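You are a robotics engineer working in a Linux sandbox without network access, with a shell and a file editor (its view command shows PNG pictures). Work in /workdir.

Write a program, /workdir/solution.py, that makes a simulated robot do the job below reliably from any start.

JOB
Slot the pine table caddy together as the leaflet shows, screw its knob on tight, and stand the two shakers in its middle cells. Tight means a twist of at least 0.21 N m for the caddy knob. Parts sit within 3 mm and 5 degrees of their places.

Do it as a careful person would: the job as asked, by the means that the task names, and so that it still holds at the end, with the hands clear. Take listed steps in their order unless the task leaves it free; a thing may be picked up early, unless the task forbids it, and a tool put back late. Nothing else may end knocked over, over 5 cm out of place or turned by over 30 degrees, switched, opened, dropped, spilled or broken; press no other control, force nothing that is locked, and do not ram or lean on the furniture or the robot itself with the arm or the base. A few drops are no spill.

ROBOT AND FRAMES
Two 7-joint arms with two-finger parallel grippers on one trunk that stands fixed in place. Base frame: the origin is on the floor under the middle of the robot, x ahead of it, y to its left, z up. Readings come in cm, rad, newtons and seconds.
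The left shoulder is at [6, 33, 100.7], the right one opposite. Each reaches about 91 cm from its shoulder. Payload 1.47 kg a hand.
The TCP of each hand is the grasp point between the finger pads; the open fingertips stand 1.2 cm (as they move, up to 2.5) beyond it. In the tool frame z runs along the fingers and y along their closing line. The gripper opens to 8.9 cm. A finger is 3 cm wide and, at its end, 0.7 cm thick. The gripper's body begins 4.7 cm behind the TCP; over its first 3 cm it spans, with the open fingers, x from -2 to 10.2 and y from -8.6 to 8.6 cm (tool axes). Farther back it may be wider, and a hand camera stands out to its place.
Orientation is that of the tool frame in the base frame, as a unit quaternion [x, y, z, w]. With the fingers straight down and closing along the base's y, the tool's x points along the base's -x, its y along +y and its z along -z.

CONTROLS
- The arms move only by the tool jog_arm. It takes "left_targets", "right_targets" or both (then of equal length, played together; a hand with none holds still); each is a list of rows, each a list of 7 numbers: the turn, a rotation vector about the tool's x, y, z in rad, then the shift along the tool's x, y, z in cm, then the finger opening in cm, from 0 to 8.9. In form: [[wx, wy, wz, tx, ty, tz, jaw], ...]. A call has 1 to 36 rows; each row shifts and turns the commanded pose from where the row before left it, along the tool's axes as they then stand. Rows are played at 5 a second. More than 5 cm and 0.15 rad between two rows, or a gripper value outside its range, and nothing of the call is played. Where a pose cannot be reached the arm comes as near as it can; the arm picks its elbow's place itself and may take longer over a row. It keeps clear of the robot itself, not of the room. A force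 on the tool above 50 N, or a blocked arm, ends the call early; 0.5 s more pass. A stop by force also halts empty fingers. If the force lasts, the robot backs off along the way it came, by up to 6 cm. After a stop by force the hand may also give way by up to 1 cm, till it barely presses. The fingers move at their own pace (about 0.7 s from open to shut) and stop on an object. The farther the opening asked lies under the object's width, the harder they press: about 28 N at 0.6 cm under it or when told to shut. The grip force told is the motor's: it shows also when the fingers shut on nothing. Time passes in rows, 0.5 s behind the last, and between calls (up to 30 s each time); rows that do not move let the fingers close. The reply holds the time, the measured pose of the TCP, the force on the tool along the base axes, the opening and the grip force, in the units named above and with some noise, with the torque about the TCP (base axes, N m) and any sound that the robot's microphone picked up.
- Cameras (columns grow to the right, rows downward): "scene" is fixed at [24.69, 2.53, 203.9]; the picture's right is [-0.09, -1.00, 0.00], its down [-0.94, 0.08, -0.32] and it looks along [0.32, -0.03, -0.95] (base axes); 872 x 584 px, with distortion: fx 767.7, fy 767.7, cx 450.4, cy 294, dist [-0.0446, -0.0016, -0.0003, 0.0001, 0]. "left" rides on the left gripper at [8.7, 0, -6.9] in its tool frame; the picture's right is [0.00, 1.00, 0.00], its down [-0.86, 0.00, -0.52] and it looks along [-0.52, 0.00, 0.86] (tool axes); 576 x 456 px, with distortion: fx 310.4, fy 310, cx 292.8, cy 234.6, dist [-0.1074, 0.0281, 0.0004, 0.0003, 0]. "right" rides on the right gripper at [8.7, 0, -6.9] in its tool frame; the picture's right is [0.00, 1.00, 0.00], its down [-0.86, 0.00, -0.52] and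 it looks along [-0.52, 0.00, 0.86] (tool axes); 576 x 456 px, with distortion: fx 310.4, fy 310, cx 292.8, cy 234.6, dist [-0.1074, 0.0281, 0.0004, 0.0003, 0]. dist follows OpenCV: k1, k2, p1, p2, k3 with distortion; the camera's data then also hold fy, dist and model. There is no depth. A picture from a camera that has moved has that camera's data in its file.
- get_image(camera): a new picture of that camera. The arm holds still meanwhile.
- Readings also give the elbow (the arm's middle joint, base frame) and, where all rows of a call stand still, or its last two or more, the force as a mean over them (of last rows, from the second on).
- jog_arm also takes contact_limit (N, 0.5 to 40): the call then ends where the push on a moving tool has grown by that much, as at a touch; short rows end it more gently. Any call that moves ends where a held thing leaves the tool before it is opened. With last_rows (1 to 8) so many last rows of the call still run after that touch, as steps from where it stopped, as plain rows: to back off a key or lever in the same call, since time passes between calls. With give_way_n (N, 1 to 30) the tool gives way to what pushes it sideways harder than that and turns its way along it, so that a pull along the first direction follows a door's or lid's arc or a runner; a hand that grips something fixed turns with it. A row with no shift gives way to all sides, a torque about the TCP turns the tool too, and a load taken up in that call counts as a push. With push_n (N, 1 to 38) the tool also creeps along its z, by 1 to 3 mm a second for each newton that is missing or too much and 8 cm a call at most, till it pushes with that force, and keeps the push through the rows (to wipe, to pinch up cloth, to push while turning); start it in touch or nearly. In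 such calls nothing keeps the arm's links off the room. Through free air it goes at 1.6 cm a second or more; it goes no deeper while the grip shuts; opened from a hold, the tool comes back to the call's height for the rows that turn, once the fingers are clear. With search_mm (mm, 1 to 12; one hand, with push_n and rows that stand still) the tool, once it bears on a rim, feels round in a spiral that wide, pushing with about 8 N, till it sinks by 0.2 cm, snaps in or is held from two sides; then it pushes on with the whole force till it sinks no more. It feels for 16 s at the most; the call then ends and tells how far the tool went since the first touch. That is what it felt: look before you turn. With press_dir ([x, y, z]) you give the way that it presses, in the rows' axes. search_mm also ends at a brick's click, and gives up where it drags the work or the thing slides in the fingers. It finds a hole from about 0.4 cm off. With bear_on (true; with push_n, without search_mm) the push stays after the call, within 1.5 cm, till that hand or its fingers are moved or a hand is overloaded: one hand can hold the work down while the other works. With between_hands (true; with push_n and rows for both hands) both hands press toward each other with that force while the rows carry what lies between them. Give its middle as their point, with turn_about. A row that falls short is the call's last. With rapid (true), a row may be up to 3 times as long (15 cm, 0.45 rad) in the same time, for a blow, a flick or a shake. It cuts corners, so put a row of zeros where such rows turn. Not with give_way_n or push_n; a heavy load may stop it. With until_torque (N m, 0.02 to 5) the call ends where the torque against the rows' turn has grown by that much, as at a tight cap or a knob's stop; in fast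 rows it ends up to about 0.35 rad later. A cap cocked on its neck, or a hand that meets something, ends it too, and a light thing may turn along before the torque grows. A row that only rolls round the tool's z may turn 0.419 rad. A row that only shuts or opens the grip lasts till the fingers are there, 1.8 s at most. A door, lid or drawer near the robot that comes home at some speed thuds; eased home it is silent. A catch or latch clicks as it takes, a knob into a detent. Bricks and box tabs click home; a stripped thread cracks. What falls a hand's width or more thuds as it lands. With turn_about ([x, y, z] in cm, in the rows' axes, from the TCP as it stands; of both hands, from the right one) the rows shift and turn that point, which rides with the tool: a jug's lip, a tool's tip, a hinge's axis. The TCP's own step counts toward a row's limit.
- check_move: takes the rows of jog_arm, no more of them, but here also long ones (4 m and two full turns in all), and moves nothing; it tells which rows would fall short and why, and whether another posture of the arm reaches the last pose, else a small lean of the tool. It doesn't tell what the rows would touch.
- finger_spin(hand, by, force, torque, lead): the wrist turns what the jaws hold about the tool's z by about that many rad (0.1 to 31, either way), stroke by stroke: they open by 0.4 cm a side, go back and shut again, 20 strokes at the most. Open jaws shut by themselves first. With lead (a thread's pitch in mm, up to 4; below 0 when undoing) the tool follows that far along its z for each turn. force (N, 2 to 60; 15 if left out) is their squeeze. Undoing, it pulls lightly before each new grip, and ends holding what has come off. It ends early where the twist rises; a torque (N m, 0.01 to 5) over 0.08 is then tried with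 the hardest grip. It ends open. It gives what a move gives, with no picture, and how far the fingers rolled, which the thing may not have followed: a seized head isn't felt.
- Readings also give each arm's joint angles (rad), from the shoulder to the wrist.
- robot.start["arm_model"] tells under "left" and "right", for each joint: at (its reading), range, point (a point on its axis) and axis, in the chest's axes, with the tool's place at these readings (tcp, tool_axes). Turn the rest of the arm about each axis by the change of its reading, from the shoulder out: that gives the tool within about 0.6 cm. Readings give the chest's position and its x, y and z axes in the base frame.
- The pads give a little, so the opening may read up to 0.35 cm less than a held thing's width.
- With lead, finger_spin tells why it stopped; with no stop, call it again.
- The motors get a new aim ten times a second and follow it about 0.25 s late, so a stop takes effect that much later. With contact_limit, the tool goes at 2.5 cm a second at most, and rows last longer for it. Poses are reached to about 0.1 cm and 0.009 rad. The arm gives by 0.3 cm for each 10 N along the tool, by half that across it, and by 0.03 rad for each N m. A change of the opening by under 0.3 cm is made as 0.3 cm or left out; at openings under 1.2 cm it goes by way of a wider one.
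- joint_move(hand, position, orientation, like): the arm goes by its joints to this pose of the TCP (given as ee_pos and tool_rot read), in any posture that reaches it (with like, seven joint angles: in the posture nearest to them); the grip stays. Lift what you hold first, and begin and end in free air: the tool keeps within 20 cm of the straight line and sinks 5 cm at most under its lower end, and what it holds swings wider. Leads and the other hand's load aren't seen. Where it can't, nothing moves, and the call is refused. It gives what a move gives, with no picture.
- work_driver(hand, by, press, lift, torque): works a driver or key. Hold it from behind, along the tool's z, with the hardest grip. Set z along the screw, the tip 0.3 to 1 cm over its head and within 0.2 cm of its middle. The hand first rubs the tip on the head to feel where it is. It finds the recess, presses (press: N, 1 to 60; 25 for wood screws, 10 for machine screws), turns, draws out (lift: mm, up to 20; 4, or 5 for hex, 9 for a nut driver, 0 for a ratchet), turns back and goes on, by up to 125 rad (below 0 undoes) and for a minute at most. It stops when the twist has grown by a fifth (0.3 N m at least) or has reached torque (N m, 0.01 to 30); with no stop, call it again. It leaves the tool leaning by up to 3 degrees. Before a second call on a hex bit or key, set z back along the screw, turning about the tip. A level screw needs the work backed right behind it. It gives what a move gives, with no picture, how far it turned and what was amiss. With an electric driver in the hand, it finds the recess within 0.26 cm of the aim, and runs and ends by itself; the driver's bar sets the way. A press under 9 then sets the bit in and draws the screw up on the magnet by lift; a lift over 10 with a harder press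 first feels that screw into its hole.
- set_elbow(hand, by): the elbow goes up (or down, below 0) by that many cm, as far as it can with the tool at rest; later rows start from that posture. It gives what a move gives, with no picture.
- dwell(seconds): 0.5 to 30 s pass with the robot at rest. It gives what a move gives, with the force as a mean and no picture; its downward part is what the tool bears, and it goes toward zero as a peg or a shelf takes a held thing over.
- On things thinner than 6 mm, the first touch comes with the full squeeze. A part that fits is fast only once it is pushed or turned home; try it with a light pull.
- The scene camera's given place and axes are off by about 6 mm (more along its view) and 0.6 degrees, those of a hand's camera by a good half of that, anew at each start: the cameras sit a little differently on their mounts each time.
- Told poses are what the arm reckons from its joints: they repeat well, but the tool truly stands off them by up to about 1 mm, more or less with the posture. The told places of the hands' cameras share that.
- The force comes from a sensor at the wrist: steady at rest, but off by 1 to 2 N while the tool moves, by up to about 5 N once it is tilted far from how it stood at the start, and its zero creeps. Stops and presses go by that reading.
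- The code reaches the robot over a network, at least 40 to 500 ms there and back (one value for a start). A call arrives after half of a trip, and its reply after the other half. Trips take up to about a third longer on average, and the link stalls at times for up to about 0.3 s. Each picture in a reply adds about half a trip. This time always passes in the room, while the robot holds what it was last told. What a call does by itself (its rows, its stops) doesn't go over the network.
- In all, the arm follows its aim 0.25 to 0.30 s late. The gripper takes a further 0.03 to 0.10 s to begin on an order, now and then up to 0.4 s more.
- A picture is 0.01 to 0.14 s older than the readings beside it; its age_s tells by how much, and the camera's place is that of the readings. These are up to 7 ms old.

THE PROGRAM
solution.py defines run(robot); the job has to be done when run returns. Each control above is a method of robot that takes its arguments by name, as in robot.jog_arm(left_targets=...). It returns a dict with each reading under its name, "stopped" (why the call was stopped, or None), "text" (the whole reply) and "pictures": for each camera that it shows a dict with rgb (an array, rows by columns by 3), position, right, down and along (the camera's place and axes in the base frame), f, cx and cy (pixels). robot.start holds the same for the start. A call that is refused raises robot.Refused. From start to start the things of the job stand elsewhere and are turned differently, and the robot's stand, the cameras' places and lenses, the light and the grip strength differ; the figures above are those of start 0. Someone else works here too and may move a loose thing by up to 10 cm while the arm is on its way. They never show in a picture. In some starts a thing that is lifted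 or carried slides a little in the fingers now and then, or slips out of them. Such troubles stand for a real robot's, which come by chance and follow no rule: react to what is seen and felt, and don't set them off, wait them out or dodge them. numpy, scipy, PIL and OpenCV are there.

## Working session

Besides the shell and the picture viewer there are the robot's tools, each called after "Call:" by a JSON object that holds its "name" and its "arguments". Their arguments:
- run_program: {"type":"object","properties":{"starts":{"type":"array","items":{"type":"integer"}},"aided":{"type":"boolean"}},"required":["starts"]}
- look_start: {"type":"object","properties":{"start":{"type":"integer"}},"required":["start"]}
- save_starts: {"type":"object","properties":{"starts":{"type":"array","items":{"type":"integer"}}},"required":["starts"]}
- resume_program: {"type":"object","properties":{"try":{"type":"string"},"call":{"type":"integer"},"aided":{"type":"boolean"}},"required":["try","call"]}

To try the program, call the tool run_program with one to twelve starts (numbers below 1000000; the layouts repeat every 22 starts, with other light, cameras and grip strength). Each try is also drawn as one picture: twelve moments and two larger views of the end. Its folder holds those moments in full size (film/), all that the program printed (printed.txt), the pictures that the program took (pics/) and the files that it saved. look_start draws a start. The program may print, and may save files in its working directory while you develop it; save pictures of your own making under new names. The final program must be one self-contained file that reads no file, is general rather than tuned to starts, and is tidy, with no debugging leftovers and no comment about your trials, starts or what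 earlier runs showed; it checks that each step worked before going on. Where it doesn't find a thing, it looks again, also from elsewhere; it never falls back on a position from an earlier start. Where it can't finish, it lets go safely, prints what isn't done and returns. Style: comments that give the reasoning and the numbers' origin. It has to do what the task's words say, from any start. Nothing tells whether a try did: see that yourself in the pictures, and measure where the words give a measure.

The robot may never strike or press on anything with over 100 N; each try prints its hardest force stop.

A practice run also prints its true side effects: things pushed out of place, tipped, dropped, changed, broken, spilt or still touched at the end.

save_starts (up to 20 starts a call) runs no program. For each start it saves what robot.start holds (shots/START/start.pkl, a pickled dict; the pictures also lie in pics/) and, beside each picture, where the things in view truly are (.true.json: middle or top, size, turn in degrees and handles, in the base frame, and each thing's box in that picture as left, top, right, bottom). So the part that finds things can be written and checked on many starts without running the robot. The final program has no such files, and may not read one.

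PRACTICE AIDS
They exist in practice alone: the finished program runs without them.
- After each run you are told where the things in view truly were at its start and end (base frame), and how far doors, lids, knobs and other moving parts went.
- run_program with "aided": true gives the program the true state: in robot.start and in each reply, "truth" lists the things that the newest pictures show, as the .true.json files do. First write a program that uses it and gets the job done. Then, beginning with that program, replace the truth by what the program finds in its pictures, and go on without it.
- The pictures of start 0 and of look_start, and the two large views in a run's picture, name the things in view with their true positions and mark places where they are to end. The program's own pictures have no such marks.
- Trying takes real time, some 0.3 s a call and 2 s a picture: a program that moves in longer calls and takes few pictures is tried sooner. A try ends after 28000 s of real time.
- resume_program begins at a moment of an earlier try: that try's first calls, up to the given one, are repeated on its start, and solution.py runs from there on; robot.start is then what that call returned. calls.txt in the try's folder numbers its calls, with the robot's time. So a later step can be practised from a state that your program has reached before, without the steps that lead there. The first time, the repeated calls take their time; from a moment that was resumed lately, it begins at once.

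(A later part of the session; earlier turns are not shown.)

```bash
cd /workdir; ls; wc -l src/*
```

```text
__pycache__
dev
pics
runs
shots
solution.py
src
start0
     8 src/00_head.py
   337 src/10_geometry.py
   158 src/20_parts.py
   423 src/30_vision.py
   246 src/40_scene.py
   292 src/50_arm.py
   289 src/60_crew.py
   537 src/70_handling.py
   310 src/80_job.py
  2600 total
```

```bash
cd /workdir; cat src/00_head.py src/10_geometry.py src/20_parts.py
```

```text
"""Slots the pine table caddy together, screws its knob tight and stands the shakers in it.

The hand cameras find the parts by matching measured 3-D shapes to the edges and colours in
their pictures. For each part the program picks the arm and grip that suit both where it is and
where it goes, lines it up while the other hand's camera watches from the side, lowers it by
feel, and measures in fresh pictures that it sits in its place. After a slip or a surprise it
looks over the table again and repeats the step. Lengths are in cm, angles in rad.
"""
import collections
import contextlib
import functools
import itertools

import cv2
import numpy as np
from scipy.spatial import cKDTree
from scipy.spatial.distance import cdist
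from scipy.spatial.transform import Rotation

EX, EY, EZ = np.eye(3)
DEG = np.pi / 180
norm = np.linalg.norm


class Trouble(Exception):
    """A step did not work out; the text says what was seen or felt."""


# ---------------------------------------------------------------- poses

def vec(*v):
    return np.array(v, float)


def unit(v):
    return v / np.maximum(norm(v, axis=-1, keepdims=True), 1e-12)


def rot(w):
    """Rotation matrix of a rotation vector."""
    return cv2.Rodrigues(np.array(w, float))[0]


def rotvec(R):
    return Rotation.from_matrix(R).as_rotvec()


def spin(yaw):
    return rot(EZ * yaw)


def wrap(angle, period=2 * np.pi):
    return (angle + period / 2) % period - period / 2


def dot(a, b):
    return (a * b).sum(-1)


def square_to(v, axis):
    """The direction of the part of v that is square to an axis."""
    return unit(v - axis * dot(v, axis)[..., None])


def heading(v):
    return np.arctan2(v[..., 1], v[..., 0])


def angle_about(axis, a, b):
    return np.arctan2(dot(axis, np.cross(a, b)), dot(a, b))


def angle_between(a, b):
    return np.arctan2(norm(np.cross(a, b)), np.dot(a, b))


def swing(a, b):
    """The smallest rotation that takes direction a to direction b."""
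    return rot(unit(np.cross(a, b)) * angle_between(a, b))


def tool_axes(yaw, tilt=0.0):
    """Fingers down, camera toward `yaw`, then the fingers swung by `tilt` toward `yaw`."""
    return spin(yaw) @ rot(-EY * tilt) @ np.diag([1.0, -1.0, -1.0])


class Frame:
    """A rigid pose, given in its parent's axes (the base frame if it has none)."""

    pivot = np.zeros(3)     # the point, in its own axes, about which it is turned

    def __init__(self, t=(0, 0, 0), R=np.eye(3), parent=None):
        self.t, self.R, self.parent = np.array(t, float), np.array(R, float), parent

    def __matmul__(self, other):
        return Frame(self.t + self.R @ other.t, self.R @ other.R)

    def inverse(self):
        return Frame(-self.R.T @ self.t, self.R.T)

    def world(self):
        return self.parent.world() @ self if self.parent else Frame(self.t, self.R)

    def chain(self):
        return [self] + (self.parent.chain() if self.parent else [])

    def put(self, pose, parent=None):
        """Take the given base-frame pose, and from now on ride with `parent`."""
        own = parent.world().inverse() @ pose if parent else pose
        self.t, self.R, self.parent = own.t.copy(), own.R.copy(), parent

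    def nudge(self, d):
        """Shift by d[:3] and turn by d[3:], both in the frame's own axes."""
        pivot = self.out(self.pivot + d[:3])
        self.R = self.R @ rot(d[3:])
        self.t = pivot - self.R @ self.pivot

    def moved(self, d):
        return Frame(self.t + d, self.R)

    def toward(self, other, s):
        """The pose a share s of the way to the other."""
        return Frame(self.t + s * (other.t - self.t), self.R @ rot(s * rotvec(self.R.T @ other.R)))

    def apart(self, other):
        """Distance and angle to another pose."""
        cosine = (np.trace(self.R.T @ other.R) - 1) / 2
        return norm(other.t - self.t), np.arccos(np.clip(cosine, -1, 1))

    def offset_from(self, other):
        """The nudge that takes the other pose to this one."""
        return np.r_[other.into(self.out(self.pivot)) - self.pivot, rotvec(other.R.T @ self.R)]

    def out(self, p):
        return np.asarray(p) @ self.R.T + self.t

    def into(self, p):
        return (np.asarray(p) - self.t) @ self.R

    def carry(self, balls):
        """Balls (x, y, z, radius) given in this frame, in the parent's axes."""
        return np.c_[self.out(balls[:, :3]), balls[:, 3]]


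def stack(poses):
    """Many poses as one Frame of arrays, for reckoning with all of them at once."""
    return Frame([p.t for p in poses], [p.R for p in poses])


# ---------------------------------------------------------------- shapes

def rectangle(x0, x1, y0, y1):
    return [(x0, y0), (x1, y0), (x1, y1), (x0, y1)]


def circle(radius, x=0.0, y=0.0, n=24):
    return [(x + radius * np.cos(a), y + radius * np.sin(a))
            for a in np.arange(n) * 2 * np.pi / n]


def along_line(a, b, spacing, trim=0.0):
    """Evenly spread points from a to b, kept `trim` from the ends, and their direction."""
    length = norm(b - a)
    n = max(1, int(round((length - 2 * trim) / spacing)))
    s = (np.arange(n) + 0.5) / n * max(length - 2 * trim, 0) + min(trim, length / 2)
    d = (b - a) / length
    return a + s[:, None] * d, np.tile(d, (n, 1))


def box_distance(box, points):
    """Distance to a thing's bounding box, below zero inside."""
    d = np.maximum(box.low - points, points - box.high)
    return norm(np.maximum(d, 0), axis=-1) + np.minimum(d.max(-1), 0)


class Prism:
    """An outline drawn out from `lo` to `hi` along one axis.

    `pieces` are convex outlines that together fill it; they give the solid. `holes` are
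    outlines cut into the `hi` face.
    """

    def __init__(self, outline, axis, lo, hi, pieces=None, holes=()):
        self.axis, self.others = axis, [i for i in range(3) if i != axis]
        lines = []
        for loop, levels in [(outline, (lo, hi))] + [(h, (hi,)) for h in holes]:
            for a, b in zip(loop, loop[1:] + loop[:1]):
                lines += [(self._point(a, w), self._point(b, w)) for w in levels]
                if len(levels) == 2:
                    lines.append((self._point(a, lo), self._point(a, hi)))
        # Short edges get closer samples: notches alone fix a board along its length.
        samples = [along_line(a, b, 0.2 if norm(b - a) < 3.5 else 0.5, 0.12)
                   for a, b in lines]
        self.points, self.tangents = (np.vstack(s) for s in zip(*samples))
        self.solids = [self._planes(np.array(p, float), lo, hi) for p in pieces or [outline]]
        corners = np.array([self._point(p, w) for p in outline for w in (lo, hi)])
        self.low, self.high = corners.min(0), corners.max(0)
        _, kept = np.unique(np.rint(self.points / 0.8), axis=0, return_index=True)
        self.balls = np.c_[self.points[kept], np.zeros(len(kept))]

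    def _point(self, p, w):
        return np.insert(np.array(p, float), self.axis, w)

    def _planes(self, loop, lo, hi):
        side = np.roll(loop, -1, 0) - loop
        normal = unit(side[:, ::-1] * [1, -1])
        normal *= np.sign(((loop - loop.mean(0)) * normal).sum(1))[:, None]
        up = np.eye(3)[self.axis]
        return (np.vstack([np.insert(normal, self.axis, 0, axis=1), up, -up]),
                np.r_[(normal * loop).sum(1), hi, -lo])

    def edges(self, eye):
        return self.points, self.tangents

    def hides(self, eye, points):
        """Whether the solid lies between the eye and each point."""
        hidden = np.zeros(len(points), bool)
        for normals, offsets in self.solids:
            # The solid is shrunk by 0.15 mm so that it doesn't hide its own edges.
            room = offsets - 0.015 - normals @ eye
            rate = (points - eye) @ normals.T
            s = room / np.where(np.abs(rate) < 1e-9, 1e-9, rate)
            enter = np.where(rate <= -1e-9, s, 0).max(1)
            leave = np.where(rate > -1e-9, s, 1).min(1)
            hidden |= enter < leave
        return hidden

    def distance(self, points):
        return box_distance(self, points)


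def block(x0, x1, y0, y1, z0, z1):
    return Prism(rectangle(x0, x1, y0, y1), 2, z0, z1)


class Turned:
    """A body of revolution about z: (height, radius) pairs, and rings that show as edges."""

    def __init__(self, profile, rings=()):
        self.h, self.r = np.array(profile, float).T
        self.rings = rings
        self.low = vec(-self.r.max(), -self.r.max(), self.h[0])
        self.high = vec(self.r.max(), self.r.max(), self.h[-1])
        h = np.linspace(self.h[0] + 0.6 * self.r[0], self.h[-1] - 0.6 * self.r[-1], 8)
        self.balls = np.c_[0 * h, 0 * h, h, self.radius(h)]

    def radius(self, h):
        return np.interp(h, self.h, self.r)

    def band(self, h0, h1):
        """Points all round between two heights, with their outward directions."""
        h = np.repeat(np.linspace(h0, h1, 5), 16)
        out = np.tile(np.c_[circle(1, n=16), np.zeros(16)], (5, 1))
        slope = (self.radius(h + 0.04) - self.radius(h - 0.04)) / 0.08
        return (out * self.radius(h)[:, None] + EZ * h[:, None], unit(out - EZ * slope[:, None]))

    def edges(self, eye):
        points, tangents = [np.zeros((0, 3))], [np.zeros((0, 3))]
        slopes = np.diff(self.r) / np.diff(self.h)
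        bends = [(h, r, below, above) for h, r, below, above
                 in zip(self.h[1:], self.r[1:], slopes, slopes[1:]) if below > above + 0.1]
        for h, r, *sides in [*self.rings, *(b for b in bends if b[:2] not in self.rings)]:
            ring = np.array(circle(1, n=max(10, int(r * 28))))
            if sides:   # a bend shows as an outline where one of its sides faces away
                below, above = (ring @ eye[:2] > r + slope * (eye[2] - h) for slope in sides)
                ring = ring[below != above]
            points.append(np.c_[r * ring, np.full(len(ring), h)])
            tangents.append(np.c_[-ring[:, 1], ring[:, 0], np.zeros(len(ring))])
        # Between the bends, the outline is where the line of sight grazes the surface.
        h = np.arange(self.h[0] + 0.1, self.h[-1], 0.2)
        r, slope = self.radius(h), (self.radius(h + 0.04) - self.radius(h - 0.04)) / 0.08
        c = (r + slope * (eye[2] - h)) / max(np.hypot(*eye[:2]), 1e-6)
        h, r, slope, c = (v[np.abs(c) < 0.95] for v in (h, r, slope, c))
        for side in (1, -1):
            a = heading(eye) + side * np.arccos(c)
            p = np.c_[r * np.cos(a), r * np.sin(a), h]
            points.append(p)
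            tangents.append(unit(np.cross(np.c_[np.cos(a), np.sin(a), -slope], p - eye)))
        return np.vstack(points), np.vstack(tangents)

    def hides(self, eye, points):
        # Test each ray where it is nearest to the axis, and in slices along the axis.
        d = points - eye
        levels = np.linspace(self.h[0] + 0.05, self.h[-1] - 0.05, 24)
        nearest = -(d[:, :2] @ eye[:2]) / np.maximum((d[:, :2] ** 2).sum(1), 1e-9)
        s = np.c_[nearest, (levels - eye[2]) / np.where(np.abs(d[:, 2:]) < 1e-6, 1e-6, d[:, 2:])]
        p = eye + np.clip(s, 0, 1)[..., None] * d[:, None]
        return (self.distance(p) < -0.04).any(1)

    def distance(self, points):
        h = points[..., 2]
        side = np.hypot(points[..., 0], points[..., 1]) - self.radius(h)
        end = np.maximum(self.h[0] - h, h - self.h[-1])
        return (np.hypot(np.maximum(side, 0), np.maximum(end, 0))
                + np.minimum(np.maximum(side, end), 0))


class Body(Frame):
    """A thing in the room: its shapes and where it is believed to be."""

    def __init__(self, name, shapes, t=(0, 0, 0), R=np.eye(3), parent=None, patches=()):
        super().__init__(t, R, parent)
        self.name, self.shapes = name, shapes
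        self.patches = patches      # (colour, points, normals) on its surface
        self.low = np.min([s.low for s in shapes], 0)
        self.high = np.max([s.high for s in shapes], 0)
        self.pivot = (shapes[0].low + shapes[0].high) / 2
        self.balls = np.vstack([s.balls for s in shapes])   # its rough form, for keeping clear
        self.home = None            # where it belongs in the thing that it rides with
        self.play = np.zeros(6)     # how far it can move about there
        self.tipped = False         # whether it may rest at a slant

    def middle(self):
        return self.world().out(self.pivot)

    def top(self):
        return (self.world().carry(self.balls) @ vec(0, 0, 1, 1)).max()

    def edges(self, eye):
        """Points on its edges and outlines, with their directions, in the base frame."""
        pose = self.world()
        points, tangents = map(np.vstack, zip(*(s.edges(pose.into(eye)) for s in self.shapes)))
        return pose.out(points), tangents @ pose.R.T

    def hides(self, eye, points):
        pose = self.world()
        eye, points = pose.into(eye), pose.into(points)
        # Only rays that pass through the bounding box need the exact test.
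        d = points - eye
        d = np.where(np.abs(d) < 1e-9, 1e-9, d)
        a, b = (self.low - eye) / d, (self.high - eye) / d
        near = np.maximum(np.minimum(a, b).max(1), 0) < np.minimum(np.maximum(a, b).min(1), 1)
        hidden = np.zeros(len(points), bool)
        if near.any():
            hidden[near] = np.any([s.hides(eye, points[near]) for s in self.shapes], 0)
        return hidden

    def distance(self, points):
        """Distance to the body; beyond 8 cm only that to its bounding box."""
        points = self.world().into(points)
        distance = box_distance(self, points)
        near = distance < 8
        if near.any():
            distance[near] = np.min([s.distance(points[near]) for s in self.shapes], 0)
        return distance


# ---------------------------------------------------------------- the kit, measured (cm)

FLOOR_THICK, POST_TOP = 1.4, 10.1
RAIL_AT = 6.8                       # side rails' distance from the floor's long axis
CROSS_AT = (-10.2, -3.4, 3.4, 10.2)  # cross boards' places along that axis
NOTCH, CHAMFER, TAB = 0.95, 0.25, 1.0
MAT_THICK = 1.2
SHAKER_HEIGHT, KNOB_HEIGHT = 9.6, 7.2


def comb(length, notches, width, edge, root, corner):
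    """The convex teeth of one notched edge of a board, from height `root` to `edge`."""
    way = np.sign(edge - root)
    ends = [-length / 2] + [x + s * width / 2 for x in notches for s in (-1, 1)] + [length / 2]
    teeth = []
    for a, b in zip(ends[::2], ends[1::2]):
        ca, cb = (corner if abs(x) == length / 2 else CHAMFER for x in (a, b))
        tooth = [(a, root), (a, edge - way * ca), (a + ca, edge),
                 (b - cb, edge), (b, edge - way * cb), (b, root)]
        teeth.append(list(dict.fromkeys(tooth)))
    return teeth


def board_shape(length, thick, lower, upper):
    """A board on edge (x along it, z up) from the teeth of its lower and upper edges."""
    bottom, top = sum(lower, []), sum(upper, [])
    z0, z1 = bottom[0][1], top[0][1]
    if bottom[0][0] > -length / 2:
        bottom = [(-length / 2, z0)] + bottom + [(length / 2, z0)]
    else:
        bottom = bottom[1:-1]
    deep = [[(x, z + 0.1 * way * (z == root)) for x, z in tooth]
            for teeth, way, root in ((lower, 1, z0), (upper, -1, z1)) for tooth in teeth]
    web = [rectangle(-length / 2, length / 2, z0, z1)]
    return Prism(bottom + top[-2:0:-1], 1, -thick / 2, thick / 2, web + deep)


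def tab(x):
    return [(x + dx, z) for dx, z in [(-1.45, TAB), (-1.45, CHAMFER), (CHAMFER - 1.45, 0),
                                      (1.45 - CHAMFER, 0), (1.45, CHAMFER), (1.45, TAB)]]


# Each part's origin is the middle of its underside.
SIDE_RAIL = [board_shape(24, 0.8, [tab(-6.8), tab(6.8)],
                         comb(24, CROSS_AT, NOTCH, 5.6, 3.3, 0.45))]
CROSS_BOARD = [board_shape(17, 0.8, comb(17, (-RAIL_AT, RAIL_AT), NOTCH, 0, 2.3, 0),
                           comb(17, (0,), 1.55, 6.0, 3.0, 0.45))]
MIDDLE_RAIL = [board_shape(24, 1.4, comb(24, CROSS_AT, NOTCH, 0, 3.0, 0),
                           comb(24, (), 0, 7.2, 5.0, 0.45)),
               Turned([(7.1, 0.0), (7.2, 0.0)], [(7.2, 0.4)])]
FLOOR = [Prism(rectangle(-12, 12, -8.5, 8.5), 2, 0, FLOOR_THICK,
               holes=[rectangle(x - 1.525, x + 1.525, y - NOTCH / 2, y + NOTCH / 2)
                      for x in (-6.8, 6.8) for y in (-RAIL_AT, RAIL_AT)]),
         Turned([(FLOOR_THICK, 0.3), (POST_TOP, 0.3)])]
MAT = [block(-16.5, 16.5, -36, 36, -MAT_THICK, 0)]    # origin in its top
SHAKER = [Turned([(0, 1.83), (0.3, 1.98), (4.9, 1.95), (8.0, 1.7), (9.05, 1.74), (9.6, 1.2)],
                 [(0, 1.83), (7.95, 1.72), (9.05, 1.74), (9.6, 1.2)])]
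KNOB = [Turned([(0, 1.17), (1.8, 1.17), (1.81, 0.87), (3.5, 0.78), (4.5, 1.33), (5.8, 1.57),
                (6.7, 1.38), (7.2, 0.87)], [(0, 1.17), (1.8, 1.17), (7.2, 0.87)])]
RACK_BASE = 0.5

# Play as standard deviations (cm, rad): slots are 1.5 to 2 mm wider than the boards.
RACK_PLAY = vec(0.15, 0.05, 0.02, 1 * DEG, 0.1 * DEG, 0.3 * DEG)
JOINT_PLAY = vec(0.04, 0.04, 0.02, 0.7 * DEG, 0.1 * DEG, 0.2 * DEG)


def flat_patch(colour, xs, ys, zs, normal):
    points = np.array(list(itertools.product(xs, ys, zs)), float)
    return colour, points, np.tile(normal, (len(points), 1))


def new_floor():
    slots = [x + d for x in (-6.8, 6.8) for d in (-0.8, 0, 0.8)]
    return Body("caddy floor", FLOOR, patches=[
        flat_patch("wood", (-11, -4, 4, 11), (-7.8, -3, 3, 7.8), [FLOOR_THICK], EZ),
        flat_patch("dark", slots, (-RAIL_AT, RAIL_AT), [FLOOR_THICK], EZ)])


def new_board(name, shapes):
    length, half, height = shapes[0].high
    xs = [s * x for x in (1.6, 2.4, 4.6, 5.6, 8.0, 9.0) for s in (-1, 1) if x < length - 0.4]
    faces = [flat_patch("wood", xs, [0], [height], EZ)]
    faces += [flat_patch("wood", xs, [s * half], (2, height - 1), s * EY) for s in (-1, 1)]
    return Body(name, shapes, patches=[("wood", *(np.vstack([f[k] for f in faces]) for k in (1, 2)))])


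def new_rack(name, length, width, boards):
    """A rack with its boards, given as (name, shapes, place across the rack)."""
    shapes = [block(-length / 2, length / 2, -width / 2, width / 2, 0, RACK_BASE)]
    for _, board, y in boards:
        for s in (-1, 1):
            rib = y + s * (board[0].high[1] + 0.3)
            shapes.append(block(-length / 2, length / 2, rib - 0.2, rib + 0.2, RACK_BASE, 2.1))
    between = [(a[2] + b[2]) / 2 for a, b in zip(boards, boards[1:])]
    rack = Body(name, shapes, patches=[flat_patch("grey", (-4, -2, 0, 2, 4), between, [RACK_BASE], EZ)])
    parts = [new_board(part, board) for part, board, _ in boards]
    for part, (_, _, y) in zip(parts, boards):
        part.home, part.play = Frame((0, y, RACK_BASE)), RACK_PLAY
        part.put(part.home, rack)
    return rack, parts


def new_shaker():
    """Salt and pepper look the same from above and may go into either cell."""
    lid = flat_patch("grey", (-0.9, 0, 0.9), (-0.2, 0.2), [SHAKER_HEIGHT], EZ)
    cap = (np.vstack(pair) for pair in zip(lid[1:], SHAKER[0].band(8.6, 9.5)))
    return Body("shaker", SHAKER, patches=[("spice", *SHAKER[0].band(1.5, 7)), ("grey", *cap)])


def new_knob():
    return Body("knob", KNOB, patches=[("brass", *KNOB[0].band(0.3, 1.5)),
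                                       ("red", *KNOB[0].band(3.8, 6.9))])


OPEN = 8.9


def fingertip(gap):
    """How far the tips stand beyond the TCP: they swing on 5.5 cm links, from 1.2 to 2.5 cm."""
    return np.sqrt(5.5 ** 2 - (gap / 2 - 0.85) ** 2) - 3.0


@functools.lru_cache(None)
def hand_shapes(gap):
    """What a hand hides in pictures (tool frame), a little too large."""
    tip = fingertip(gap)
    shapes = [block(-3.9, 3.9, -5.2, 5.2, -27, -6.0), block(-2.2, 3.3, -4.3, 4.3, -6, -4.3)]
    for s in (1, -1):
        finger = rectangle(0, 0.9, tip - 4.3, tip + 0.1)
        link = [(0, tip - 2.6), (1.6, tip - 2.6), (5.6 - gap / 2.6, -7), (-gap / 4, -7)]
        shapes += [Prism([(s * (gap / 2 + y), z) for y, z in outline], 0, -half, half)
                   for outline, half in ((finger, 1.6), (link, 1.5))]
    return shapes


# A hand without its fingers, as balls (x, y, z, radius) in its tool frame.
PALM = np.array([*((x, y, -5.7, 1.0) for x in (-1, 2) for y in (-3, -1, 1, 3)),      # front face
                 *((0, y, -6.7, 2.0) for y in (-2, 0, 2)),
                 *((0.3, y, -9, 2.6) for y in (-3.3, 3.3)),
                 *((0, 0, z, 4.3) for z in (-12, -15.5, -19, -22.5)),                # housing
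                 *((-4.4, y, z, 1.9) for y in (-1.2, 1.2) for z in (-9.5, -12.5)),   # its side box
                 (9.4, 0, -8.1, 2.4), (6.5, 0, -11, 1.8)])                           # camera


@functools.lru_cache(None)
def hand_balls(gap):
    """The whole hand as balls: palm, fingers and their links."""
    tip, balls = fingertip(gap), list(PALM)
    for s in (1, -1):
        for back in np.arange(5) * 0.7:
            r = 0.38 + 0.06 * back
            balls += [(x, s * (gap / 2 + r), tip - 0.35 - back, r)
                      for x in np.linspace(r - 1.55, 1.55 - r, 4)]
        for y, back, r in ((1.1, 4.3, 1.1), (1.9, 5.4, 1.4), (2.7, 6.6, 1.5)):
            balls += [(x, s * (gap / 2 + y), tip - back, r) for x in (-0.5, 0.5)]
    return np.array(balls)
```

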